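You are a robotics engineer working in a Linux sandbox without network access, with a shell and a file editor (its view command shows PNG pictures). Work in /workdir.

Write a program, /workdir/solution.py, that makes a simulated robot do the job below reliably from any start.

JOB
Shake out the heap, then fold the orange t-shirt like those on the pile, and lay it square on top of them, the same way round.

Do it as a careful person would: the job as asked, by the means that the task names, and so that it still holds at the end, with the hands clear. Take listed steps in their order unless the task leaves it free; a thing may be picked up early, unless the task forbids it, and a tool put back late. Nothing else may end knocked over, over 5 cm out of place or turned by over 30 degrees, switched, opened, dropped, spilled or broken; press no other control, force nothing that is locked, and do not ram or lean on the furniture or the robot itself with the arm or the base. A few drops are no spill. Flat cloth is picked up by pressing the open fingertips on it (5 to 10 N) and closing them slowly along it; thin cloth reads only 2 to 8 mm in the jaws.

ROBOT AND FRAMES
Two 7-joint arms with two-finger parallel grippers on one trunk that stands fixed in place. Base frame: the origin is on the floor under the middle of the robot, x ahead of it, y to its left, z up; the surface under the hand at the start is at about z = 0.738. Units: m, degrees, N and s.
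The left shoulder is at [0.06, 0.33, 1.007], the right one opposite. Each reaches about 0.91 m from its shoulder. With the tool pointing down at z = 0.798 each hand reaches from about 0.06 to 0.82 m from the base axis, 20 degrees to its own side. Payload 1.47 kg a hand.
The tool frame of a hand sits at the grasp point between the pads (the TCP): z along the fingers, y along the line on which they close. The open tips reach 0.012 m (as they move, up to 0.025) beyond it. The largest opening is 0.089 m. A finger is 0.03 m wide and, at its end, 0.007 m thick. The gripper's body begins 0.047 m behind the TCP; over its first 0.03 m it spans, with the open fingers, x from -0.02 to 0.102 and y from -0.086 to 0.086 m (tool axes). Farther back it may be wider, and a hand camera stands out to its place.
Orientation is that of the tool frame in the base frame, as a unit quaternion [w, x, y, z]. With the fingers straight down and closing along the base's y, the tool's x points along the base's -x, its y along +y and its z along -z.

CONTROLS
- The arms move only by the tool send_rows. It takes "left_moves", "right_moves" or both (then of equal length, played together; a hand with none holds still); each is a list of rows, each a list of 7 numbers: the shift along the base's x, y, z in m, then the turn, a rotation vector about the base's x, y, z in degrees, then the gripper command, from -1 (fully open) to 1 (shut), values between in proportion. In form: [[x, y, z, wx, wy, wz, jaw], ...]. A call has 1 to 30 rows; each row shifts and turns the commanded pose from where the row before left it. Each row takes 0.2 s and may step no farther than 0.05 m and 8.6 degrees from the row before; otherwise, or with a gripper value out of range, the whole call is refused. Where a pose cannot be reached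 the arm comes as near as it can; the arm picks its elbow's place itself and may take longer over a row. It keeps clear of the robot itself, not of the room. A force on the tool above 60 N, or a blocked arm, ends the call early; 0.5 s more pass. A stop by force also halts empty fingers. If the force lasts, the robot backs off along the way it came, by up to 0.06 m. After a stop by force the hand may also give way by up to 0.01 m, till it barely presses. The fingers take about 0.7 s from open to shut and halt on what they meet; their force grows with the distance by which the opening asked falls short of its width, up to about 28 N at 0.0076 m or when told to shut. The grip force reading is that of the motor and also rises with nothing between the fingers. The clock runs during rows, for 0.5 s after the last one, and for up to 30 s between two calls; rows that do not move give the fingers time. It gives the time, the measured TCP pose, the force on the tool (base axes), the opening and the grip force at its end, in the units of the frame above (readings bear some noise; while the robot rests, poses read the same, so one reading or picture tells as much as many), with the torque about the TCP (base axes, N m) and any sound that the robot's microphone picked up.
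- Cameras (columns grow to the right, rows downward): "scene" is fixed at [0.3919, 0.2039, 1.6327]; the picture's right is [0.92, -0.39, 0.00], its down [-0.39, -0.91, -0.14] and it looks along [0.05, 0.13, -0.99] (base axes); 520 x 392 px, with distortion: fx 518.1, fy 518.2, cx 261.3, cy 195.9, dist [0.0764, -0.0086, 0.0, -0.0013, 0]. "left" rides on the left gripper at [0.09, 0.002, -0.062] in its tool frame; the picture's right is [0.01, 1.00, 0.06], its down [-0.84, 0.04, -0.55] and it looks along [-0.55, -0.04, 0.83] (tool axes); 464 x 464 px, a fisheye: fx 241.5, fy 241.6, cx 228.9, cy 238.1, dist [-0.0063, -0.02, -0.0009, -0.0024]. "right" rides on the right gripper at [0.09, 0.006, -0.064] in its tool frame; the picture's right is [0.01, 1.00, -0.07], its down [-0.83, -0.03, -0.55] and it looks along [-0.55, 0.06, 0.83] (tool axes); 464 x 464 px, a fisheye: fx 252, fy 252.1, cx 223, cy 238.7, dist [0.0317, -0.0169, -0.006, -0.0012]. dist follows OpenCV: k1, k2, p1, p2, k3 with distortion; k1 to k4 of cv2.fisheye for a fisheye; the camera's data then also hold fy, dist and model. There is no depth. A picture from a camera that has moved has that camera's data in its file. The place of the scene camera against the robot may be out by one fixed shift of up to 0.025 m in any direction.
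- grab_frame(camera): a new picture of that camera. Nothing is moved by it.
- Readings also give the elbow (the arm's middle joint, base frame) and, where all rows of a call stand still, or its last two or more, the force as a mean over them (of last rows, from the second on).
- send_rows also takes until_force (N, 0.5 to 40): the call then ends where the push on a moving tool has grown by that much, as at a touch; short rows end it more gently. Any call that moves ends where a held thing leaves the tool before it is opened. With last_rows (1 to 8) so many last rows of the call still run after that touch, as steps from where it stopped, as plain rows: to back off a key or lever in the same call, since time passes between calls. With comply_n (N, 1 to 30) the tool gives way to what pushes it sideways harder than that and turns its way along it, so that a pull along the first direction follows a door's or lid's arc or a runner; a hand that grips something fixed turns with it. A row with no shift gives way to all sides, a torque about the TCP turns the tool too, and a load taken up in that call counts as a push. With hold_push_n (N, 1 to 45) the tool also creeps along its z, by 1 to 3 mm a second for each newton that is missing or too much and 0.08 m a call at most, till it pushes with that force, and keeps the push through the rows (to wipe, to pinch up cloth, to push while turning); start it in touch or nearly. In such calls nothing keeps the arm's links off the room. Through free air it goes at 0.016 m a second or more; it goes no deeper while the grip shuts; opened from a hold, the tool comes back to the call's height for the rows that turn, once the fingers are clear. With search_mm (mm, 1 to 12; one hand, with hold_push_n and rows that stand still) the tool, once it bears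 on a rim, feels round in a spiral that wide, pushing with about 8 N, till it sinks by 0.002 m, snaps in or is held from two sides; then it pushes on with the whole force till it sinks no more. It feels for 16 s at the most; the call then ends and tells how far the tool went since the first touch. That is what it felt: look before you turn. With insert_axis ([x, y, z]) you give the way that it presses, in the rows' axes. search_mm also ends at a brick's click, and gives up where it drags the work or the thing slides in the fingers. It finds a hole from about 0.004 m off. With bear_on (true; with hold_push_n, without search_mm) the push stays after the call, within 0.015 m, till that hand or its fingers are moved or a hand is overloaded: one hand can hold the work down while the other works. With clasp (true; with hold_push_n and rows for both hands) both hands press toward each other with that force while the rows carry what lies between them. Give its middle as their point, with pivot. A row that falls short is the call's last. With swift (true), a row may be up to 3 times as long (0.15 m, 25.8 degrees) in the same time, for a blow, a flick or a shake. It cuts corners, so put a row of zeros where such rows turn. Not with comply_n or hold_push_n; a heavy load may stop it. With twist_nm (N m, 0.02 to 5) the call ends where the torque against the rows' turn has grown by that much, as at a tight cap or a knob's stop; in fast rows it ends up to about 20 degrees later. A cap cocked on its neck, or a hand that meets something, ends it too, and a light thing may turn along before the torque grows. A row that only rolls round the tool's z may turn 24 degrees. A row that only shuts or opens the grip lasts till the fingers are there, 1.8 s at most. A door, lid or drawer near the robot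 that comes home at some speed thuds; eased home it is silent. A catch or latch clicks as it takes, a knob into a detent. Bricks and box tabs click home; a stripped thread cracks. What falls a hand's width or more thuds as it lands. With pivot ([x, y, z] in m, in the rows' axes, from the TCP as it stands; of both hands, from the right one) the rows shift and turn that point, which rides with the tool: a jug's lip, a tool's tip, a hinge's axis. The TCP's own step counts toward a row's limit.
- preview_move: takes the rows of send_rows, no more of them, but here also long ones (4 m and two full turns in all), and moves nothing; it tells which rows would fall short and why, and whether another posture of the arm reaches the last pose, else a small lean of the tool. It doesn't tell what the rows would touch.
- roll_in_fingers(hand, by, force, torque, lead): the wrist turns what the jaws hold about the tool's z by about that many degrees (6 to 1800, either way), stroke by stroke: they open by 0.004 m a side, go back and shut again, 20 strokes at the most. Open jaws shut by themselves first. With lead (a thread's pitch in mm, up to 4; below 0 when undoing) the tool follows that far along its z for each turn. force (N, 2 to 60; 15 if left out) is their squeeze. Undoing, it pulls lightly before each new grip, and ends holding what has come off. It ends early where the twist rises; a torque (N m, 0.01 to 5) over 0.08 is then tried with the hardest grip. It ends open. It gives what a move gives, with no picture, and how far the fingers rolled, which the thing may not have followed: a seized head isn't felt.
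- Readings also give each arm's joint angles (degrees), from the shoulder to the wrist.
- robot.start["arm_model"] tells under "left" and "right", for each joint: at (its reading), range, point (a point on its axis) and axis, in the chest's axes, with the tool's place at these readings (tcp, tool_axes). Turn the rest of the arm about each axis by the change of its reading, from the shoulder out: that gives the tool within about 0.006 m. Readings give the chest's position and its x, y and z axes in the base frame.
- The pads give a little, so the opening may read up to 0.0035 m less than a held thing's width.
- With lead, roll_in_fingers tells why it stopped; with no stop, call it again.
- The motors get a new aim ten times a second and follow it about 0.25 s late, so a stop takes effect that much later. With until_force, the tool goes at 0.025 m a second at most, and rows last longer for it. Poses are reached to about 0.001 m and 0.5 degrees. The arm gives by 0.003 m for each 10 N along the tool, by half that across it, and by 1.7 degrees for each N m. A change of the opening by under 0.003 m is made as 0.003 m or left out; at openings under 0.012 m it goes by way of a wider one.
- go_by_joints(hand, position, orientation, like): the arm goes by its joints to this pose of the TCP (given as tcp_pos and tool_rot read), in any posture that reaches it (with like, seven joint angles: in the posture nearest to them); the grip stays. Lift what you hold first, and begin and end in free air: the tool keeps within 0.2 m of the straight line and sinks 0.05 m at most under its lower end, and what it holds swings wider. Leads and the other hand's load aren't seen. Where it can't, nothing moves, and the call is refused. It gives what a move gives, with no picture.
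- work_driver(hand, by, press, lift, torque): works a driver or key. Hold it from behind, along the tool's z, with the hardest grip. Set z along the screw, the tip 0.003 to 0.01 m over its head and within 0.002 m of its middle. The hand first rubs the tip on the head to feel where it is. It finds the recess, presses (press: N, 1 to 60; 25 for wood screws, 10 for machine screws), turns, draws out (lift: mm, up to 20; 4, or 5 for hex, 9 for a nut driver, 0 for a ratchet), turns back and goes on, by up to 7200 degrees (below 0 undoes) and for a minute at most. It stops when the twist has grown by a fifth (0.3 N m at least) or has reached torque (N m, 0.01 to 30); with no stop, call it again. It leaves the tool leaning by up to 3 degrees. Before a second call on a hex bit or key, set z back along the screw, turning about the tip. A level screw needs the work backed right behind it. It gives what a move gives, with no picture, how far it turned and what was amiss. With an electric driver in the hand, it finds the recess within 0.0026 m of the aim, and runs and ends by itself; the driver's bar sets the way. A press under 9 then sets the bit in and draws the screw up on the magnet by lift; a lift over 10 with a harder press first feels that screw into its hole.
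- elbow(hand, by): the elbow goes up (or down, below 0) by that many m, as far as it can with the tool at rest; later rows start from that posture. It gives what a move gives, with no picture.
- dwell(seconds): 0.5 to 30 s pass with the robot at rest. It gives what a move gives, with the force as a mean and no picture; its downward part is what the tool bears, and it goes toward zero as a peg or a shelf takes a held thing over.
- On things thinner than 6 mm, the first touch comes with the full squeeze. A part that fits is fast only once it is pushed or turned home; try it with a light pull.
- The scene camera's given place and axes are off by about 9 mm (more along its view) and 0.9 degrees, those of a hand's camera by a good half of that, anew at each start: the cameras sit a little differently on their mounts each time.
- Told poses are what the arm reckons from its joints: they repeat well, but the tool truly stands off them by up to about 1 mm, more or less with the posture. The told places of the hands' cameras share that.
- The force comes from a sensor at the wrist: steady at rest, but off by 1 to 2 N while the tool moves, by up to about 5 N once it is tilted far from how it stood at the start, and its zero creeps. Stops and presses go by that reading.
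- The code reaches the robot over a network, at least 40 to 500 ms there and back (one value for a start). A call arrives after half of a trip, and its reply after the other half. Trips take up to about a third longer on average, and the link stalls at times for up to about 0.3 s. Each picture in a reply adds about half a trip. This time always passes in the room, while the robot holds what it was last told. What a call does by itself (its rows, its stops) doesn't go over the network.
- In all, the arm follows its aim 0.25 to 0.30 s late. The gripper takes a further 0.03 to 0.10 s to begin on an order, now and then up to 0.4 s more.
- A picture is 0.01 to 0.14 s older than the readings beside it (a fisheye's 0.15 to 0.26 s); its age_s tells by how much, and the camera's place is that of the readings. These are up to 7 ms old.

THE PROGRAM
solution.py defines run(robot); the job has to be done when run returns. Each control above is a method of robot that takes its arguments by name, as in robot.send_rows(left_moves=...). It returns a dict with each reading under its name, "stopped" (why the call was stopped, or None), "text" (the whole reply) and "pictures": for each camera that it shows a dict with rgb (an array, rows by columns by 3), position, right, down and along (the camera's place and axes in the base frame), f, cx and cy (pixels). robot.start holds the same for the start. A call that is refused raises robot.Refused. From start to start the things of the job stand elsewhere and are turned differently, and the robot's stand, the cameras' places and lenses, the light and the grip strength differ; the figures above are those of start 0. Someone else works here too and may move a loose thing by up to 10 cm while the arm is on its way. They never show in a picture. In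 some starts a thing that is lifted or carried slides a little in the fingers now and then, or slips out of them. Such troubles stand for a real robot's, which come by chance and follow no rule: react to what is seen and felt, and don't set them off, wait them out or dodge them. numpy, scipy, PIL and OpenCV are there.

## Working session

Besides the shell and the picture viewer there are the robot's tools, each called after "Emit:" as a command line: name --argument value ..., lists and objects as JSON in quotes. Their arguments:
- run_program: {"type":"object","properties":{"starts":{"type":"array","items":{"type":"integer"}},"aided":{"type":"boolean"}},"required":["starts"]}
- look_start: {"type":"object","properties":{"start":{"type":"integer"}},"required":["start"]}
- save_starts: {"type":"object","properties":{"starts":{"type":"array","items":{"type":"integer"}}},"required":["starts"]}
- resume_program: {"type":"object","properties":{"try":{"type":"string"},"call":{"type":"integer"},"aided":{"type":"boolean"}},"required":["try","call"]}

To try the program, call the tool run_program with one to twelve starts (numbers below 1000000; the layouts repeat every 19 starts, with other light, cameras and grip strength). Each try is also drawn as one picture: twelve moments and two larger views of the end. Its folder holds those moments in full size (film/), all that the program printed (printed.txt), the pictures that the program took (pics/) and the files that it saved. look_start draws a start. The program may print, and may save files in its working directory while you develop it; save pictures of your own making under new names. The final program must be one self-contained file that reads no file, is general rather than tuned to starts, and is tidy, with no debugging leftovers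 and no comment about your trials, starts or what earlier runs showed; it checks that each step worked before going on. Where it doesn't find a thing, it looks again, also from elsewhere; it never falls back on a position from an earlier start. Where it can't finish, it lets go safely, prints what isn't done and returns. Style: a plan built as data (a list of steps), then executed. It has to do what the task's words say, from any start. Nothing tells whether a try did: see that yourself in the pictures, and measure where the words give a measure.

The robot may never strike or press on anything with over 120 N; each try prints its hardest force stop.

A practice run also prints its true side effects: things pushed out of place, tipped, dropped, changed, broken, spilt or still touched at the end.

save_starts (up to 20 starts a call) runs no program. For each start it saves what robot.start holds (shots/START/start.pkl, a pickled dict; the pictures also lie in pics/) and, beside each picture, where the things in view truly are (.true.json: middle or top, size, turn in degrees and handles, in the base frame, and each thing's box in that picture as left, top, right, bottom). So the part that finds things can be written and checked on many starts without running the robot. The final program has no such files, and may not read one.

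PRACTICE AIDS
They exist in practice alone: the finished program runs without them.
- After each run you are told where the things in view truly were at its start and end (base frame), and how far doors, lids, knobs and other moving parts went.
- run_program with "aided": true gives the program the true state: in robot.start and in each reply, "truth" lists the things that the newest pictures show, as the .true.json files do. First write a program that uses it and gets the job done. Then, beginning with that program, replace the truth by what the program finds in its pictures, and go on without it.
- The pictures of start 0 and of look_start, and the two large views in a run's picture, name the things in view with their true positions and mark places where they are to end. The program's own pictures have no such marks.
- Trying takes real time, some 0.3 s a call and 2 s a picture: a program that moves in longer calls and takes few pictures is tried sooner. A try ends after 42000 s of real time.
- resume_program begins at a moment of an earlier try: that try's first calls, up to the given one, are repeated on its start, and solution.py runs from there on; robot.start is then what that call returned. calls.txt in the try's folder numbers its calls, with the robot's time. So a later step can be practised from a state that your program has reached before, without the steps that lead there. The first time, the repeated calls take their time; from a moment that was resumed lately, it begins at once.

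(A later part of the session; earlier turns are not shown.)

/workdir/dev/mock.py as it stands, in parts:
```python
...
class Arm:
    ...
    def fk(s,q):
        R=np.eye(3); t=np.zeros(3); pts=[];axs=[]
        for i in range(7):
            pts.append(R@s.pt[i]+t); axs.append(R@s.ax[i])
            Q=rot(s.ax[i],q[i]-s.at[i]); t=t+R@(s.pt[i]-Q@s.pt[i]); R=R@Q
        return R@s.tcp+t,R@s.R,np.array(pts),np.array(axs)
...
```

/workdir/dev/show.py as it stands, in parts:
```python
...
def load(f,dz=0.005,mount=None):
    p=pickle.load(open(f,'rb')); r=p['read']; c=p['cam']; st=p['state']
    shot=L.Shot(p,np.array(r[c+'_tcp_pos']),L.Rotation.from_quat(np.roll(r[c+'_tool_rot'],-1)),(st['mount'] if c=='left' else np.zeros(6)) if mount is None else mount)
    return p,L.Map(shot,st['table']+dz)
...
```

```bash
cd /workdir && cat > dev/t_near.py <<'E'
import re,glob,sys,numpy as np,pickle
sys.path.insert(0,'/workdir/dev')
from mock import Arm
np.set_printoptions(precision=3,suppress=True,linewidth=200)
st=pickle.load(open('shots/0/start.pkl','rb')); A={h[0]:Arm(st['arm_model'][h]) for h in('left','right')}
out=[]
for f in sorted(sum([glob.glob(f'runs/{r}_start*/log.txt') for r in sys.argv[1:]],[])):
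    q={}
    for l in open(f):
        m=re.findall(r' ([lr]):\[[^q]*q(\[[^]]*\])',l)
        for h,v in m: q[h]=np.radians(eval(v))
        if len(q)<2 or 'r' not in dict(m): continue
        P={}
        for h in q:
            p,R,pts,_=A[h].fk(q[h]); P[h]=(p,R,pts)
        p,R,pts=P['r']; wr=p-0.247*R[:,2]
        out.append((np.hypot(*(wr[:2]-[0.06,0.33])),f[5:16],l.split()[1][-24:],'BLOCK' if 'near the other' in l else 'meet' if 'meet the' in l else '',p,wr,'camdir',round(np.degrees(np.arctan2(R[1,0],R[0,0]))),'cam',p+R@[0.1,0,-0.075]))
for o in sorted(out,key=lambda o:o[0])[:14]+[o for o in sorted(out,key=lambda o:o[0])[14:] if o[3]]: print(round(o[0],3),*o[1:])
print(); 
for o in sorted(out,key=lambda o:np.hypot(*(o[-1][:2]-[0.06,0.33])))[:5]: print(round(o[0],3),*o[1:])
E
python dev/t_near.py 010 011
```

```text
0.105 010_start29 spread/shake_open/carry  [0.274 0.339 0.828] [0.16  0.298 1.043] camdir 80 cam [0.256 0.421 0.919]
0.108 011_start46 spread/shake_open/carry meet [0.256 0.294 0.791] [0.149 0.268 1.012] camdir 89 cam [0.226 0.385 0.87 ]
0.109 011_start40 spread/shake_open/carry  [0.263 0.287 0.844] [0.162 0.292 1.07 ] camdir 85 cam [0.242 0.388 0.915]
0.109 010_start27 spread/shake_open/carry meet [0.273 0.312 0.79 ] [0.169 0.323 1.014] camdir 79 cam [0.26  0.413 0.862]
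0.11 011_start47 spread/shake_open/carry  [0.263 0.304 0.869] [0.156 0.276 1.09 ] camdir 83 cam [0.242 0.394 0.955]
0.11 011_start46 spread/shake_open/carry meet [0.258 0.291 0.81 ] [0.152 0.269 1.031] camdir 88 cam [0.229 0.384 0.889]
0.111 011_start40 spread/shake_open/carry  [0.268 0.284 0.887] [0.164 0.291 1.111] camdir 86 cam [0.244 0.386 0.955]
0.112 011_start39 spread/shake_open/carry meet [0.278 0.362 0.789] [0.17  0.313 1.005] camdir 86 cam [0.251 0.444 0.879]
0.112 010_start27 spread/shake_open/carry  [0.279 0.314 0.829] [0.172 0.324 1.052] camdir 79 cam [0.265 0.415 0.901]
0.115 011_start47 spread/shake_open/carry  [0.268 0.309 0.875] [0.164 0.281 1.097] camdir 90 cam [0.236 0.4   0.955]
0.116 010_start29 spread/shake_open/carry meet [0.288 0.335 0.788] [0.17  0.296 1.001] camdir 79 cam [0.271 0.418 0.881]
0.116 011_start47 spread/shake_open/carry  [0.269 0.306 0.828] [0.164 0.28  1.05 ] camdir 89 cam [0.239 0.397 0.908]
0.118 010_start33 spread/shake_open/carry BLOCK [0.274 0.293 0.784] [0.168 0.284 1.007] camdir 83 cam [0.253 0.39  0.861]
0.121 011_start41 spread/shake_open/carry meet [0.256 0.272 0.78 ] [0.151 0.251 1.003] camdir 90 cam [0.223 0.365 0.857]
0.124 011_start42 spread/shake_open/carry BLOCK [0.254 0.266 0.779] [0.15  0.245 1.002] camdir 94 cam [0.216 0.359 0.853]
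0.124 011_start36 spread/shake_open/carry meet [0.293 0.35  0.775] [0.183 0.351 0.996] camdir 76 cam [0.283 0.447 0.854]
0.129 011_start45 spread/shake_open/carry BLOCK [0.271 0.27  0.778] [0.17  0.264 1.004] camdir 91 cam [0.238 0.368 0.848]
0.131 011_start42 spread/shake_open/carry meet [0.273 0.267 0.78 ] [0.167 0.254 1.002] camdir 89 cam [0.242 0.363 0.853]
0.15 011_start38 spread/shake_open/carry BLOCK [0.317 0.311 0.782] [0.209 0.31  1.004] camdir 77 cam [0.307 0.407 0.861]
0.163 010_start34 spread/shake_open/carry BLOCK [0.236 0.376 0.8  ] [0.215 0.281 1.027] camdir 77 cam [0.251 0.436 0.909]
0.181 010_start30 spread/shake_open/carry BLOCK [0.244 0.354 0.79 ] [0.241 0.33  1.035] camdir 82 cam [0.257 0.446 0.874]
0.186 011_start37 spread/shake_open/carry BLOCK [0.311 0.262 0.789] [0.205 0.213 1.007] camdir 88 cam [0.281 0.345 0.879]
0.221 010_start34 spread/shake_open/pinch meet [0.29  0.309 0.918] [0.277 0.293 1.164] camdir 47 cam [0.353 0.377 1.001]
0.258 010_start32 lay_on_pile/pinch meet [0.253 0.251 0.928] [0.238 0.144 1.15 ] camdir 66 cam [0.286 0.302 1.038]
0.304 010_start29 let_go meet [0.387 0.364 0.886] [0.36  0.284 1.118] camdir 113 cam [0.342 0.429 0.983]
0.309 010_start29 let_go/park meet [0.393 0.338 0.996] [0.357 0.243 1.221] camdir 110 cam [0.35  0.398 1.097]

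0.226 011_start39 spread/shake_open/carry  [0.279 0.271 0.889] [0.279 0.273 1.136] camdir 132 cam [0.212 0.346 0.963]
0.124 011_start42 spread/shake_open/carry  [0.256 0.267 0.779] [0.149 0.245 1.001] camdir 94 cam [0.216 0.359 0.853]
0.124 011_start42 spread/shake_open/carry BLOCK [0.254 0.266 0.779] [0.15  0.245 1.002] camdir 94 cam [0.216 0.359 0.853]
0.227 011_start45 spread/shake_open/carry  [0.277 0.275 0.888] [0.279 0.271 1.135] camdir 125 cam [0.22  0.355 0.965]
0.128 011_start42 spread/let_go  [0.258 0.269 0.891] [0.155 0.243 1.114] camdir 93 cam [0.222 0.361 0.968]
```

```bash
cd /workdir && wc -l dev/parts/*.py && cat dev/parts/d_job.py
```

```text
  187 dev/parts/a_geom.py
  305 dev/parts/b_see.py
   93 dev/parts/c_survey.py
  396 dev/parts/d_job.py
   53 dev/parts/e_plan.py
 1034 total
# ---------------------------------------------------------------- handling the cloth

RIGHT_REACH = 0.825                     # on the table, with the fingers leaning
HANG = 0.53                             # the shirt's length when it hangs by a corner
SEAM = np.array([0.14, -0.062])         # where a shoulder is held
ARMHOLE, CUFF = np.array([0.145, -0.1]), np.array([0.215, -0.135])
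LENGTHWISE = toward(80)                 # the way that the shirt is drawn out on the table
V = dict(lean=0, twist=1, corner=0.05, hem=0.005, crease=0.08, hem_inset=0.055, short=0.012, half_lean=30, half_arch=0.4, inset=0.045, span=0.05, end_lean=0)  #DEV
# What two hands lay down, from the right hand: its outline, the span of the hands, and a place the right one needs next.
DOUBLED = dict(shape=np.array([(0.02, -0.03), (-0.54, -0.03), (-0.45, 0.31), (-0.07, 0.31)]),
               span=0.52, slack=0.94, next=(-0.07, 0.12))
SPREAD = dict(shape=SEAM * [-1, 1] - np.vstack([(0, 0.02), CUT]), span=2 * SEAM[0], slack=0.975, next=(0.06 - SEAM[0], 0))


class Grip:
    """How a hand pinches cloth at a place: across a tip of it, or against its edge with the inner finger at rest."""

    def __init__(self, hand, place, z, inward, across=False, bite=0.04, facing=None, least_lean=0):
        outward = azimuth(hand, place)
        facing = outward if facing is None else facing
        wanted = facing + wrap(inward + (0 if across else 90) - facing, 180)
        leans = np.arange(least_lean, 46.0)
        for freedom, most in ((150, 15), (45, 30), (20, 40), (0, 45)):
            self.yaw = outward + np.clip(wrap(wanted - outward), -freedom, freedom)
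            reached = wrist_distance(hand, at(place, z + TIP), leans[:, None] * toward(self.yaw)) < EASY_REACH + 0.004
            lean = leans[np.argmax(reached)] if reached.any() else 45
            if lean <= max(most, least_lean):
                break
        self.tilt, self.bite, self.inward = lean * toward(self.yaw), bite, inward
        closing = toward(self.yaw + 90)
        self.place = np.asarray(place, float) - (0.01 * toward(inward) if across else 0)
        self.start = place - (0 if across else bite / 2 * (closing @ toward(inward)) * closing)


def in_right_reach(point):
    return norm(point - SHOULDER["right"][:2]) < RIGHT_REACH


class Job(Bench):
    """The steps of the job."""

    def __init__(self, robot):
        super().__init__(robot)
        self.shirt, self.puzzles = None, 0

    def over(self, point, height):
        """The TCP's place with the fingertips that high over a place on the table."""
        return at(point, self.table + TIP + height)

    def pinch(self, grips, thickness=0.004):
        """Press the open fingertips on the cloth and draw them together."""
        arms = self.arms
        for hand, grip in grips.items():
            arms.go({hand: [way(self.over(grip.start, thickness + 0.13), yaw=grip.yaw, tilt=grip.tilt, gap=grip.bite)]}, swift=True)
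        arms.go({hand: [way(self.over(grip.start, thickness + 0.008))] for hand, grip in grips.items()})
        for hand in grips:
            arms.go({hand: [way(by=(0, 0, -thickness - 0.016), rows=4)]}, until_force=5)
        arms.go({hand: [way()] + [way(by=at(grip.place - grip.start, 0) / 5, gap=grip.bite * left / 5) for left in (4, 3, 2, 1, 0)]
                 for hand, grip in grips.items()}, hold_push_n=6)
        if any(arms.reading[hand + "_finger_force"] < 15 for hand in grips):
            arms.go({hand: [way()] for hand in grips})
        if not all(map(self.holds, grips)):
            raise Trouble("the fingers closed on nothing")

    def let_go(self):
        """Lay down whatever the hands still hold, open them and raise them."""
        holding = [hand for hand in HANDS if self.holds(hand) and self.arms.place(hand)[2] > self.table + 0.15]
        if holding:
            berth = self.berth(DOUBLED)
            spots = {hand: berth.on_table((-0.3 if hand == "left" else -0.08, 0.08)) for hand in holding}
            self.arms.go({hand: [way(self.over(spot + (0.05, 0), 0.4)), way(self.over(spot, 0.05), tilt=(0, 0))] for hand, spot in spots.items()})
        self.arms.go({hand: [way(by=(0, 0, 0.005), gap=0.05, rows=2), way(by=(0, 0, 0.1))] for hand in HANDS})
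        self.park()

    def holds(self, hand):
        return self.arms.gap[hand] == 0 and self.arms.width(hand) > 0.0006

    def park(self):
        self.arms.go({hand: [PARK[hand]] for hand in HANDS}, swift=True)
        for hand in HANDS:
            if abs(self.arms.reading[hand + "_joint angles"][2]) > 40:
                self.arms.straighten(hand, PARK[hand])

    def berth(self, layout):
        """Where the right hand ends, and which way the cloth trails, for it to lie on the table and off the pile."""
        off_pile, edge = distance_field(self.pile.zone(0)), resampled(layout["shape"], 0.02)

        def cost(frame):
            points = frame.on_table(edge)
            grip, hem = norm(frame.on_table([layout["next"], (0, 0.3)]) - SHOULDER["right"][:2])
            faults = [0.015 - sample(self.room, points).min(), 0.03 - sample(off_pile, points).min(), grip + 0.02 - RIGHT_REACH]
            return np.maximum(faults, 0).sum() + 0.1 * max(hem - 0.8, 0) + 1e-4 * abs(frame.ahead) - 0.01 * frame.origin[1]

        return min((Frame((x, y), ahead) for x in np.arange(0.28, 0.42, 0.01) for y in np.arange(0.24, 0.46, 0.01)
                    for ahead in (-15, -10, -5, 0, 5)), key=cost)

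    def carry(self, ways, **options):
        stopped = self.arms.go(ways, **options) and "until_force" not in options
        if stopped or any(self.arms.gap[hand] == 0 and not self.holds(hand) for hand in ways):
            raise Trouble("the cloth slipped from the fingers")

    def draw_out(self, place, inward, to_left=False, thickness=0.004):
        """Lift the shirt by a tip, shake it, and lay it out lengthwise with one end in the right hand's reach."""
        grip = Grip("left", place, self.table, inward, across=True)
        near = self.berth(DOUBLED).on_table((-0.05, 0.11))
        start, end = near + np.outer((-0.03, 0.49) if to_left else (0.52, 0), LENGTHWISE)
        self.pinch({"left": grip}, thickness)
        top = self.over(start, HANG)
        shake = [way(top - (0, 0, 0.09)), way(top + (0, 0, 0.02))] * 2
        self.carry({"left": [way(by=(0, 0, 0.28)), way(top, yaw=wrap(grip.yaw + 60 - inward) + 20, tilt=(0, 0)), *shake, way(),
                             way(self.over(end + 0.1 * (start - end), 0.05), rows=9), way(self.over(end, 0.02), rows=2),
                             way(gap=0.05), way(by=(0, 0, 0.12))]}, swift=True)
        self.park()

    def shake_open(self, grips, layout):
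        """Lift the shirt with both hands, draw it taut, shake it, and trail it flat onto the table."""
        arms, berth, hang = self.arms, self.berth(layout), layout["shape"][:, 1].max()
        between = grips["left"].place - grips["right"].place
        turn, span = wrap(berth.ahead + 90 - heading(between)), min(norm(between), layout["span"]) - 0.01
        travel = np.arange(0.2, hang + 0.08, 0.005)
        far = travel[norm(berth.on_table(np.c_[0 * travel, travel]) - SHOULDER["right"][:2]) < 0.86].max(initial=0.2)
        note('berth', berth.origin, berth.ahead, 'far', far, 'span', span, 'turn', turn)  #DEV

        def both(stations, lean=0):
            return {hand: [way(self.over(berth.on_table((-span * (hand == "left"), ahead)), height), yaw=grip.yaw + turn,
                               tilt=turned(grip.tilt, turn) + lean * (height < 0.1) * toward(berth.ahead))
                           for ahead, height in stations] for hand, grip in grips.items()}

        self.pinch(grips)
        self.carry({hand: [way(by=(0, 0, 0.25))] + ways for hand, ways in both([(0.1, hang + 0.04)] * 2).items()}, swift=True)
        apart = at(toward(berth.ahead + 90), 0) * (1.18 * layout["span"] - span) / 2
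        self.carry({"left": [way(by=apart, rows=10)], "right": [way(by=-apart, rows=10)]}, until_force=3.5)
        span = layout["slack"] * norm(arms.place("left") - arms.place("right"))
        note('span', span)  #DEV
        self.carry(both([(0.1, hang + 0.13), (0.1, hang + 0.03)] * 2), swift=True)
        if layout is DOUBLED:
            release, lean, low = [way(by=(0, 0, 0.005), gap=0.05, rows=2), way(by=(0, 0, 0.09))], 0, 0.02
        else:
            release, lean, low = self.slide_off(berth.ahead + 180), 25, 0.016
        self.carry({hand: ways + release for hand, ways in
                    both([(far, hang + 0.03), (far - 0.02, hang - 0.02), (0.04, 0.045), (0, low)], lean).items()})
        self.park()

    def two_grips(self, right, left, **how):
        """Grips of both hands at (place, inward) each, or None if the arms cannot take them together."""
        line = heading(left[0] - right[0])
        if in_right_reach(right[0]) and 25 < line < 160 and norm(left[0] - right[0]) > 0.18 and azimuth("left", left[0]) > 12:
            return {"left": Grip("left", left[0], self.table, left[1], facing=line, **how),
                    "right": Grip("right", right[0], self.table, right[1], **how)}

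    def free_edge(self, mask):
        """The part of the cloth's edge that lies on the table and clear of the pile."""
        edge = outline(mask)
        edge = edge[(sample(self.room, edge) > 0.005) & (sample(distance_field(self.pile.zone(0)), edge) > 0.025)]
        if not len(edge):
            raise Trouble("no edge of the shirt lies free")
        return edge

    def known_move(self, lie, mask, done, inset):
        """What brings a recognised lie nearer to flat on its front, where one certain sleeve points to the right."""
        edge, side = self.free_edge(mask), lie.face
        hem = np.abs(lie.beyond(np.array([(0.15, -0.4), (-0.15, -0.4)])))
        creased = 1 if hem[0] > hem[1] else -1
        if hem.min() < 0.1 and lie.offset < 0.09 and in_right_reach(lie.on_table(CUFF * [creased, 1])):
            side = creased      # doubled along a diagonal, it may hide its print
        seams = SEAM * [(side, 1), (-side, 1)]
        if lie.beyond(seams).max() < -0.03 and done[-1:] != ["shoulders"]:
            grips = self.two_grips(*[(seam, lie.frame().ahead + 180) for seam in lie.on_table(seams)])
            if grips:
                return "shoulders", self.shake_open, (grips, SPREAD)
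        ends = lie.on_table(np.array([(0.255, -0.102), (-0.17, -0.42), (0.21, -0.075)]) * [side, 1])
        cuff, corner, upper_arm = (corner_grip(mask, nearest(edge, end), inset) for end in ends)
        if norm(nearest(edge, ends[1]) - ends[1]) > 0.06 or lie.beyond(np.array([-0.15 * side, -0.4])) > 0.1:
            return "to right", self.draw_out, upper_arm
        grips = self.two_grips(cuff, corner, across=True)
        if grips and done[-2:] != ["corners"] * 2:
            return "corners", self.shake_open, (grips, DOUBLED)
        return "to left", self.draw_out, (*corner, True)

    def blind_move(self, mask, done, inset):
        """What opens a lie that is not recognised: the end that hangs lowest is always a corner."""
        edge = self.free_edge(mask)
        if not done:
            return "to right", self.draw_out, corner_grip(mask, farthest(edge, middle(mask)), inset)
        if done[-1] not in ("to left", "to right"):
            free = tips(edge, middle(mask) - (0.1, 0))
            choice = (0, 0, 1, 0, 2)[self.puzzles % 5] % len(free)
            self.puzzles += 1
            tip = corner_grip(mask, free[np.argsort(-free[:, 0])][choice], inset)
            return ("to right", self.draw_out, tip) if choice else ("to left", self.draw_out, (*tip, True))
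        right = edge[np.argmin(edge @ LENGTHWISE)]
        left = farthest(edge, right)
        right = farthest(edge, left)
        note('length', norm(left - right))  #DEV
        grips = self.two_grips(corner_grip(mask, right, inset), corner_grip(mask, left, inset), across=True)
        if grips and norm(left - right) > 0.45:
            return "corners", self.shake_open, (grips, DOUBLED)
        tip = right if done[-1] == "to left" else left
        if done[-3:] == ["to right"] * 3 and len(done) % 2:
            tip = edge[np.argmax(np.abs((edge - middle(mask)) @ turned(left - right, 90)))]
        return "to right", self.draw_out, corner_grip(mask, tip, inset)

    def spread(self):
        """Shake the shirt out until it lies flat on its front with the collar toward the robot."""
        done = []
        for _ in range(20):
            view, mask = self.look()
            self.robot.show('look')  #DEV
            lie, inset = Lie.seen(view, mask), 0.018 + 0.01 * (done.count("lost") % 3)
            note('STATE area', area(mask) / CUT_AREA, 'fit', lie and (lie.error, lie.values, lie.face), bool(lie))  #DEV
            if lie and lie.face < 0 and area(mask) > 0.945 * CUT_AREA and lie.error < 0.008 and abs(wrap(lie.angle - 85)) < 25:
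                self.shirt = lie.frame()
                return
            name, move, details = self.known_move(lie, mask, done, inset) if lie else self.blind_move(mask, done, inset)
            note('ACT', dict(shoulders='C', corners='B').get(name, name[3].upper()) + 'k' * bool(lie))  #DEV
            try:
                move(*details)
                done.append(name)
            except Trouble:
                note('TROUBLE', sys.exc_info()[1])  #DEV
                self.let_go()
                done.append("lost")
        raise Trouble("the shirt would not lie flat")

    def stroke(self, start, end, z):
        """Press the fingertips lightly on the cloth and draw it along."""
        grip = Grip("left", start, z, heading(end - start))
        self.arms.go({"left": [way(at(start, z + 0.15), yaw=grip.yaw, tilt=grip.tilt, gap=0.014)]}, swift=True)
        self.arms.go({"left": [way(at(start, z + TIP + 0.014))]})
        self.arms.go({"left": [way(by=(0, 0, -0.035), rows=7)]}, until_force=2)
        self.arms.go({"left": [way(by=at(end - start, 0), rows=4)]}, hold_push_n=2)
        self.arms.go({"left": [way(by=(0, 0, 0.09))]})

    def side_of_shirt(self, side):
        """Look at the shirt: its points, with the given side counted to the right."""
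        points = self.shirt.own(GRID[self.look()[1]]) * [side, 1]
        return points

    def smooth_sleeve(self, side):
        """Stroke a sleeve outward if it lies drooping."""
        corner = np.array([0.24, -0.09])
        rim = nearest(self.side_of_shirt(side), corner)
        note('smooth_sleeve', side, rim)  #DEV
        if norm(rim - corner) > 0.028:
            start = rim + 0.016 * unit(rim - corner) - (0, 0.008)
            self.stroke(*self.shirt.on_table(np.array([start, corner - (0.008, 0.004)]) * [side, 1]), self.table)
        view, mask = self.look()
        lie = Lie.seen(view, mask)
        if not lie or area(mask) < 0.93 * CUT_AREA:
            raise Trouble("the shirt does not lie flat")
        self.shirt = lie.frame()

    def watch(self, point):  #DEV
        """Set the right hand's camera to look at a place from the side."""  #DEV
        d = 90  #DEV
        self.arms.go({"right": [way(self.over(point - 0.32 * toward(d), 0.1), yaw=d, tilt=62 * toward(d), gap=OPEN)]}, swift=True)  #DEV

    def slide_off(self, onward):
        """Open the fingers and stroke the edge that they held flat."""
        step = at(toward(onward), 0)
        return [way(by=0.006 * step, gap=0.028, rows=2), way(by=0.035 * step + (0, 0, 0.004), rows=2), way(by=(0, 0, 0.09))]

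    def turn_over(self, place, inward, target, onward, rest, bite=0.035, thickness=0.004, lean=0, arch=0.35):
        """Pinch an edge and carry it over in an arch, to end that high above the table and point onward."""
        turn = wrap(onward - inward)
        grip = Grip("left", place, self.table, inward, bite=bite, facing=azimuth("left", place) - turn / 2)
        self.pinch({"left": grip}, thickness)
        ways = []
        for share, height in ((0.15, 0.5), (0.42, 1), (0.7, 0.75), (1, 0)):
            tilt = share * lean * toward(onward + 180)
            point = at(place + share * (target - place), self.table + rest + height * arch * norm(target - place))
            ways.append(way(point - TIP * finger_axis(tilt), yaw=grip.yaw + (0.3 + 0.7 * share) * turn, tilt=tilt, rows=2))
        self.carry({"left": ways})
        self.robot.grab_frame(camera="right")  #DEV
        self.carry({"left": self.slide_off(onward)})

    def fold_corner(self, side):
        """Carry a corner of the hem to just beyond the middle."""
        self.watch(self.shirt.on_table((0, -0.22)))  #DEV
        points = self.side_of_shirt(side)
        corner = points[(points[:, 0] > 0.11) & (points[:, 1] < -0.3)]
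        if corner[:, 0].max(initial=0) < 0.135:
            raise Trouble("the hem's corner does not lie open")
        along = corner[:, 1].min() + V["corner"]
        place = np.array([points[np.abs(points[:, 1] - along) < 0.006, 0].max() - 0.025, along])
        target = np.array([V["hem"], along + 0.004])
        note('fold_corner', side, place, target)  #DEV
        self.turn_over(self.shirt.on_table(place * [side, 1]), self.shirt.ahead + 90 * side,
                       self.shirt.on_table(target * [side, 1]), self.shirt.ahead + 80 * side, 0.024, lean=30)
        points = self.side_of_shirt(side)
        note('CHECK corner', points[points[:, 1] < along, 0].max(initial=0))  #DEV
        if points[points[:, 1] < along, 0].max(initial=0) > 0.11:
            raise Trouble("the hem's corner did not stay folded in")

    def fold_sleeve(self, side):
        """Carry a sleeve across the back."""
        points, mirror = self.side_of_shirt(side), np.array([side, 1])
        sleeve = points[(points[:, 0] > 0.165) & (points[:, 1] > -0.28)]
        if len(sleeve) * CELL ** 2 < 0.001:
            raise Trouble("the sleeve does not lie open")
        end = sleeve[norm(sleeve) > np.percentile(norm(sleeve), 99) - 0.03].mean(0)
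        axis, proper = unit(end - ARMHOLE), unit(CUFF - ARMHOLE)
        reach = ((sleeve - end) @ axis)[np.abs((sleeve - end) @ turned(axis, 90)) < 0.008].max(initial=0)
        place, via = end + (reach - 0.025) * axis, CUFF - 0.025 * proper
        target = np.array([2 * V["crease"] - via[0], via[1]])
        note('fold_sleeve', side, place, heading(axis), target)  #DEV
        inward, onward = heading(np.array([-axis, proper * [-1, V["twist"]]]) * mirror) + self.shirt.ahead - 90
        self.turn_over(self.shirt.on_table(place * mirror), inward, self.shirt.on_table(target * mirror),
                       onward, 0.022 - 0.004 * side + V["lean"] / 5000, lean=V["lean"], bite=0.04)
        note('CHECK sleeve', self.side_of_shirt(side)[:, 0].max())  #DEV
        if self.side_of_shirt(side)[:, 0].max() > 0.125:
            raise Trouble("the side did not stay folded in")

    def fold_hem(self):
        """Carry the hem, with both its corners, over onto the shoulders."""
        points = self.side_of_shirt(1)
        self.robot.grab_frame(camera="right"); self.robot.show('strip')  #DEV
        spine = points[np.abs(points[:, 0]) < 0.02, 1]
        if np.ptp(np.r_[spine, -0.2]) < 0.37:
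            raise Trouble("the shirt does not lie at its full length")
        place = points[points[:, 1] < spine.min() + 0.05, 0].mean(), spine.min() + V["hem_inset"]
        target = points[points[:, 1] > spine.max() - 0.12, 0].mean(), spine.max() - V["hem_inset"] - V["short"]
        note('fold_hem', place, target)  #DEV
        self.turn_over(self.shirt.on_table(place), self.shirt.ahead, self.shirt.on_table(target), self.shirt.ahead, 0.035,
                       bite=V["hem_inset"] + 0.012, thickness=0.012, lean=V["half_lean"], arch=V["half_arch"])
        self.folded_packet()

    def folded_packet(self):
        """The folded shirt on the table, if it has about the pile's size."""
        mask = self.look()[1]
        packet = Box(mask, self.shirt.ahead, 3)
        note('CHECK packet', packet.origin, packet.ahead, packet.size, area(mask) / packet.size.prod())  #DEV
        if np.abs(packet.size - self.pile.size).max() > 0.04:
            raise Trouble("the folded shirt is not of the pile's size")
        return packet

    def both_grips(self, frame, along, inward, half_span, bite):
        """Grips of both hands side by side at one end of the folded shirt, and their offsets across it."""
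        away = wrap(frame.ahead - 180)
        sides = {"left": half_span, "right": -half_span}
        grips = {hand: Grip(hand, frame.on_table((side, along)), self.table, inward, bite=bite, facing=away + 90,
                            least_lean=32 * (hand == "right")) for hand, side in sides.items()}
        grips["left"].tilt = 12 * toward(away - 90)
        return grips, sides

    def lay_on_pile(self):
        """Take the folded shirt by its collar end with both hands and turn it over onto the pile."""
        packet = self.folded_packet()
        self.robot.grab_frame(camera="right"); self.robot.show('packet'); self.park()  #DEV
        length, inset = packet.size[1], V["inset"]
        held, hang = length / 2 - inset, length - inset
        grips, sides = self.both_grips(packet, held, packet.ahead + 180, V["span"], inset + 0.018)
        self.pinch(grips, 0.02)
        self.robot.grab_frame(camera="left")  #DEV
        turn = wrap(self.pile.ahead - packet.ahead - 180)
        lift = [(packet, held - back * hang, self.table + up * hang, 0, 0) for back, up in ((0.15, 0.5), (0.55, 0.95), (0.9, 1.4))]
        lay = [(self.pile, held - back * hang, self.pile_top + up * hang, turn, -lean * V["end_lean"])
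               for back, up, lean in ((1.05, 1.2, 0), (1.05, 1.2, 0), (1.0, 1.0, 0.2), (0.6, 0.8, 0.6), (0.2, 0.35, 1), (-0.03, 0.11, 1))]
        sides = {hand: side * 1.08 for hand, side in sides.items()}
        self.take_along(grips, sides, lift + lay[:2])
        self.robot.grab_frame(camera="right"); self.robot.show('carried')  #DEV
        self.take_along(grips, sides, lay[2:])
        self.robot.grab_frame(camera="right"); self.robot.show('laid')  #DEV
        self.carry({hand: self.slide_off(self.pile.ahead) for hand in grips})
        self.park()

    def smooth_shoulders(self):
        half = self.pile.size[1] / 2
        for side in (1, -1):
            self.stroke(*self.pile.on_table([(0.055 * side, half - 0.035), (0.065 * side, half - 0.012)]), self.pile_top + 0.012)

    def take_along(self, grips, sides, stations):
        """Lead the fingertips through stations: (frame, place along it, height, turn since the pinch, lean ahead)."""
        ways = {hand: [] for hand in grips}
        for frame, along, z, turn, lean in stations:
            for hand, grip in grips.items():
                tips, tilt = at(frame.on_table((-sides[hand] if frame is self.pile else sides[hand], along)), z), turned(grip.tilt, turn)
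                tilt = tilt * (0.5 if frame is self.pile and hand == "right" else 1) + lean * toward(frame.ahead)
                axis = tool_pose(hand, np.r_[tips + (0, 0, TIP), grip.yaw + turn, tilt])[1].apply([0, 0, 1])
                ways[hand].append(way(tips - TIP * axis, yaw=grip.yaw + turn, tilt=tilt, rows=2))
        self.carry(ways)

    def check_pile(self):
        view = Map(self.shoot_pile(0, 0, -0.09, 0.34), self.pile_top + 0.012)
        self.robot.show('final')  #DEV
        stack = max(patches(view.cloth, 0.01), key=lambda patch: area(patch & self.pile.zone(0)))
        own = self.pile.own(GRID[stack])
        mark = Map(view.shot, self.pile_top + 0.035).white & self.pile.zone(0.02)
        note('CHECK final', own.max(0) - self.pile.size / 2, -own.min(0) - self.pile.size / 2, area(mark) * 1e4, mark.any() and self.pile.own(middle(mark)))  #DEV
        for d in (-100,):  #DEV
            self.shoot(at(self.pile.origin - 0.28 * toward(d), self.pile_top + 0.06), d, 60 * toward(d))  #DEV
        self.park()

    def take_off(self):
        """Take the shirt off the pile again."""
        self.draw_out(self.pile.origin, 80, thickness=self.pile_top - self.table + 0.05)
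```

```bash
cd /workdir && cat dev/parts/a_geom.py dev/parts/e_plan.py dev/m_full.py dev/build.py
```

```text
"""Shake out a crumpled t-shirt, fold it like those on the pile and lay it on top of them."""
from collections import namedtuple

import cv2
import numpy as np
from scipy import ndimage as ndi
from scipy.optimize import least_squares
from scipy.spatial.transform import Rotation

HANDS = ("left", "right")
SHOULDER = {"left": np.array([0.06, 0.33, 1.007]), "right": np.array([0.06, -0.33, 1.007])}
WRIST_BACK, WRIST_SIDE = 0.247, 0.076   # from the TCP to the wrist, along and across the tool
LEAST_REACH, EASY_REACH, FULL_REACH = 0.16, 0.612, 0.638    # from the shoulder to the wrist
OPEN = 0.089
TIP = 0.0245                            # nearly shut fingertips, beyond the TCP
FINGER = 0.015                          # half a finger's width


class Trouble(Exception):
    """A step did not give what it should."""


# ---------------------------------------------------------------- geometry

def norm(v):
    return np.linalg.norm(v, axis=-1)


def unit(v):
    v = np.asarray(v, float)
    return v / (norm(v)[..., None] + 1e-12)


def heading(v):
    v = np.asarray(v)
    return np.degrees(np.arctan2(v[..., 1], v[..., 0]))


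def toward(degrees):
    return np.stack([np.cos(np.radians(degrees)), np.sin(np.radians(degrees))], -1)


def wrap(degrees, period=360):
    return (degrees + period / 2) % period - period / 2


def turned(points, degrees):
    c, s = toward(degrees)
    return np.asarray(points) @ np.array([[c, s], [-s, c]])


def at(xy, z):
    return np.array([xy[0], xy[1], z], float)


def azimuth(hand, point):
    return float(heading(np.asarray(point)[:2] - SHOULDER[hand][:2]))


def finger_axis(tilt):
    """Where the fingers point when they lean from straight down by the vector tilt (degrees)."""
    lean = np.radians(norm(tilt))[..., None]
    return np.concatenate([unit(tilt) * np.sin(lean), -np.cos(lean)], -1)


def tool_turn(yaw, tilt):
    """The tool's orientation with its camera side toward yaw and its fingers leaning by tilt."""
    c, s = toward(yaw)
    upright = Rotation.from_matrix([[c, s, 0], [s, -c, 0], [0, 0, -1]])
    return Rotation.from_rotvec(np.radians([tilt[1], -tilt[0], 0])) * upright


def wrist_distance(hand, point, tilt):
    axis = finger_axis(np.asarray(tilt, float))
    flange = point - WRIST_BACK * axis - SHOULDER[hand]
    return norm(flange - WRIST_SIDE * unit(flange - axis * (flange * axis).sum(-1, keepdims=True)))


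def tool_pose(hand, stance):
    """Pose for a stance (x, y, z, yaw, tilt x, tilt y), leaning out or in as far as the reach needs."""
    point, outward = np.array(stance[:3]), azimuth(hand, stance)
    leans = np.arange(-40, 80, 0.5)
    tilts = stance[4:] + leans[:, None] * toward(outward)
    reach = wrist_distance(hand, point, tilts)
    best = np.argmin((reach - np.clip(reach, LEAST_REACH, EASY_REACH)) ** 2 + 4e-5 * np.abs(leans))
    point[:2] -= max(reach[best] - FULL_REACH, 0) * toward(outward)
    return point, tool_turn(outward + np.clip(stance[3] - outward, -160, 160), tilts[best])


def way(to=None, by=None, yaw=None, tilt=None, gap=None, rows=1):
    """A waypoint of one hand; whatever is left out stays as it is."""
    return dict(to=to, by=by, yaw=yaw, tilt=tilt, gap=gap, rows=rows)


# ---------------------------------------------------------------- arms

class Arms:
    """Turns waypoints into rows and keeps track of what each hand was told."""

    def __init__(self, robot):
        self.robot = robot
        self.reading = robot.start
        self.gap = {hand: OPEN for hand in HANDS}
        self.told, self.stance = {}, {}
        for hand in HANDS:
            self.adopt(hand)

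    def place(self, hand):
        return np.array(self.reading[hand + "_tcp_pos"])

    def turn(self, hand):
        return Rotation.from_quat(np.roll(self.reading[hand + "_tool_rot"], -1))

    def width(self, hand):
        return self.reading[hand + "_grip_width"]

    def adopt(self, hand):
        """Take the measured pose as the commanded one."""
        point, turn = self.place(hand), self.turn(hand)
        side, _, axis = turn.as_matrix().T
        tilt = unit(axis[:2]) * np.degrees(np.arccos(np.clip(-axis[2], -1, 1)))
        yaw = heading(Rotation.from_rotvec(np.radians([-tilt[1], tilt[0], 0])).apply(side))
        outward = azimuth(hand, point)
        self.told[hand] = point, turn
        self.stance[hand] = np.r_[point, outward + wrap(yaw - outward), tilt]

    def aim(self, hand, point):
        stance = self.stance[hand].copy()
        for key, part in (("to", slice(0, 3)), ("yaw", 3), ("tilt", slice(4, 6))):
            if point[key] is not None:
                stance[part] = point[key]
        if point["by"] is not None:
            stance[:3] += point["by"]
        return stance

    def rows_to(self, hand, goal, count):
        """Rows along the way to a stance; they also make up for how far the hand stands off its last one."""
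        start, shares = self.stance[hand], np.linspace(0, 1, count + 1)
        poses = [tool_pose(hand, start + share * (goal - start)) for share in shares]
        off, askew = self.told[hand][0] - poses[0][0], (self.told[hand][1] * poses[0][1].inv()).as_rotvec()
        poses = [(point + left * off, Rotation.from_rotvec(left * askew) * turn) for left, (point, turn) in zip(1 - shares, poses)]
        jaw = np.clip(1 - 2 * self.gap[hand] / OPEN, -1, 1)
        return np.array([[*(b[0] - a[0]), *np.degrees((b[1] * a[1].inv()).as_rotvec()), jaw]
                         for a, b in zip(poses, poses[1:])])

    def go(self, ways, **options):
        """Lead the hands through their waypoints together; tells why the move was stopped, if it was."""
        longest, widest = (0.147, 25.0) if options.get("swift") else (0.049, 8.4)
        rows = {hand: [] for hand in ways}
        for points in zip(*ways.values()):
            goals = {hand: self.aim(hand, point) for hand, point in zip(ways, points)}
            self.gap.update({hand: point["gap"] for hand, point in zip(ways, points) if point["gap"] is not None})
            count = max(point["rows"] for point in points)
            while True:
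                legs = {hand: self.rows_to(hand, goal, count) for hand, goal in goals.items()}
                excess = max(max(norm(leg[:, :3]).max() / longest, norm(leg[:, 3:6]).max() / widest)
                             for leg in legs.values())
                if excess <= 1 or count > 120:
                    break
                count = max(count + 1, int(0.9 * count * excess))
            for hand, goal in goals.items():
                rows[hand] += legs[hand].tolist()
                self.stance[hand], self.told[hand] = goal, tool_pose(hand, goal)
        for first in range(0, max(map(len, rows.values())), 30):
            moves = {hand + "_moves": rows[hand][first:first + 30] for hand in ways}
            self.reading = self.robot.send_rows(**moves, **options)
            stopped = self.reading["stopped"]
            if stopped:
                break
        for hand in ways:
            if stopped or "out of reach" in self.reading["text"] or "hold_push_n" in options:
                self.adopt(hand)
            elif not options.get("swift") or np.abs(rows[hand][-1][:6]).max() < 1e-6:
                self.told[hand] = self.place(hand), self.turn(hand)
        return stopped

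    def straighten(self, hand, point):
        """Go to a waypoint by the joints, with the elbow up and the wrist in the middle of its range."""
        stance = self.aim(hand, point)
        place, turn = tool_pose(hand, stance)
        sign, outward = (1 if hand == "right" else -1), azimuth(hand, place)
        self.reading = self.robot.go_by_joints(
            hand=hand, position=place.tolist(), orientation=np.roll(turn.as_quat(), 1).tolist(),
            like=[sign * outward, 0, 0, 90, 0, 70, sign * (outward - float(stance[3]))])
        self.adopt(hand)




# ---------------------------------------------------------------- the plan

# Each step checks its own result. One that has used up its tries sends the job back to the step named in "back".
Step = namedtuple("Step", "name action details tries back")
SHAKE = "shake the shirt out flat"
PLAN = [
    Step("find the table", Job.find_table, (), 3, None),
    Step("find the pile", Job.find_pile, (), 3, None),
    Step(SHAKE, Job.spread, (), 2, None),
    Step("smooth one sleeve", Job.smooth_sleeve, (1,), 1, SHAKE),
    Step("smooth the other sleeve", Job.smooth_sleeve, (-1,), 1, SHAKE),
    Step("fold in one corner of the hem", Job.fold_corner, (1,), 3, SHAKE),
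    Step("fold in one side and its sleeve", Job.fold_sleeve, (1,), 3, SHAKE),
    Step("fold in the other corner of the hem", Job.fold_corner, (-1,), 3, SHAKE),
    Step("fold in the other side and its sleeve", Job.fold_sleeve, (-1,), 3, SHAKE),
    Step("fold the hem up to the shoulders", Job.fold_hem, (), 3, SHAKE),
    Step("look at the pile again", Job.measure_pile, (), 3, None),
    Step("lay the shirt on the pile", Job.lay_on_pile, (), 2, SHAKE),
    Step("see that it lies square on the pile", Job.check_pile, (), 1, SHAKE),
]
ROUNDS = 5


def carry_out(job, step):
    """Try a step; gives what went wrong last, or None once it has worked."""
    for _ in range(step.tries):
        try:
            step.action(job, *step.details)
            return None
        except (Trouble, job.robot.Refused) as trouble:
            fault = str(trouble)
            note('TROUBLE', step.name, ':', fault)  #DEV
            job.let_go()
    return fault


def run(robot):
    job, index, rounds = Job(robot), 0, 1
    robot.job = job  #DEV
    while index < len(PLAN):
        step = PLAN[index]
        robot.limit = robot.limits[step.name != SHAKE]  #DEV
        fault = carry_out(job, step)
        if not fault:
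            index += 1
        elif step.back and rounds < ROUNDS:
            index, rounds = [earlier.name for earlier in PLAN].index(step.back), rounds + 1
        else:
            print(f"Not done, as {fault}: " + "; ".join(left.name for left in PLAN[index:]))
            return
    print("The shirt lies folded on the pile.")
import traceback
whole_job=run
def run(robot):
    robot=Logged(robot); robot.limits=(3000,5400); N=number()%12
    V.update(hem=(0.005,-0.01)[N%2],half_arch=(0.3,0.45)[N//2%2],inset=(0.042,0.052)[N//3%2],end_lean=(0,25)[N//6],twist=(1,1,0)[N%3],lean=(0,0,30)[N%3])
    note('VARIANT',V)
    try: whole_job(robot)
    except (Exception,TimeUp) as e:
        note(traceback.format_exc()); print('EXC',repr(e)[:100])
"""build.py dev MAIN.py | final"""
import sys,glob,re
s=''.join(open(f).read() for f in sorted(glob.glob('/workdir/dev/parts/*.py')))
if sys.argv[1]=='final':
    s=''.join(l for l in s.splitlines(True) if '#DEV' not in l).rstrip()+'\n'
    open('/workdir/solution.py','w').write(s)
else:
    head="\nimport sys; sys.path.insert(0,'/workdir/dev')\nfrom wrap import note, number, Logged, TimeUp\n"
    open('/workdir/dev/lib.py','w').write(s+"\nimport sys\ndef note(*a): pass\n")
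    open('/workdir/solution.py','w').write(s+head+open(sys.argv[2]).read())
```

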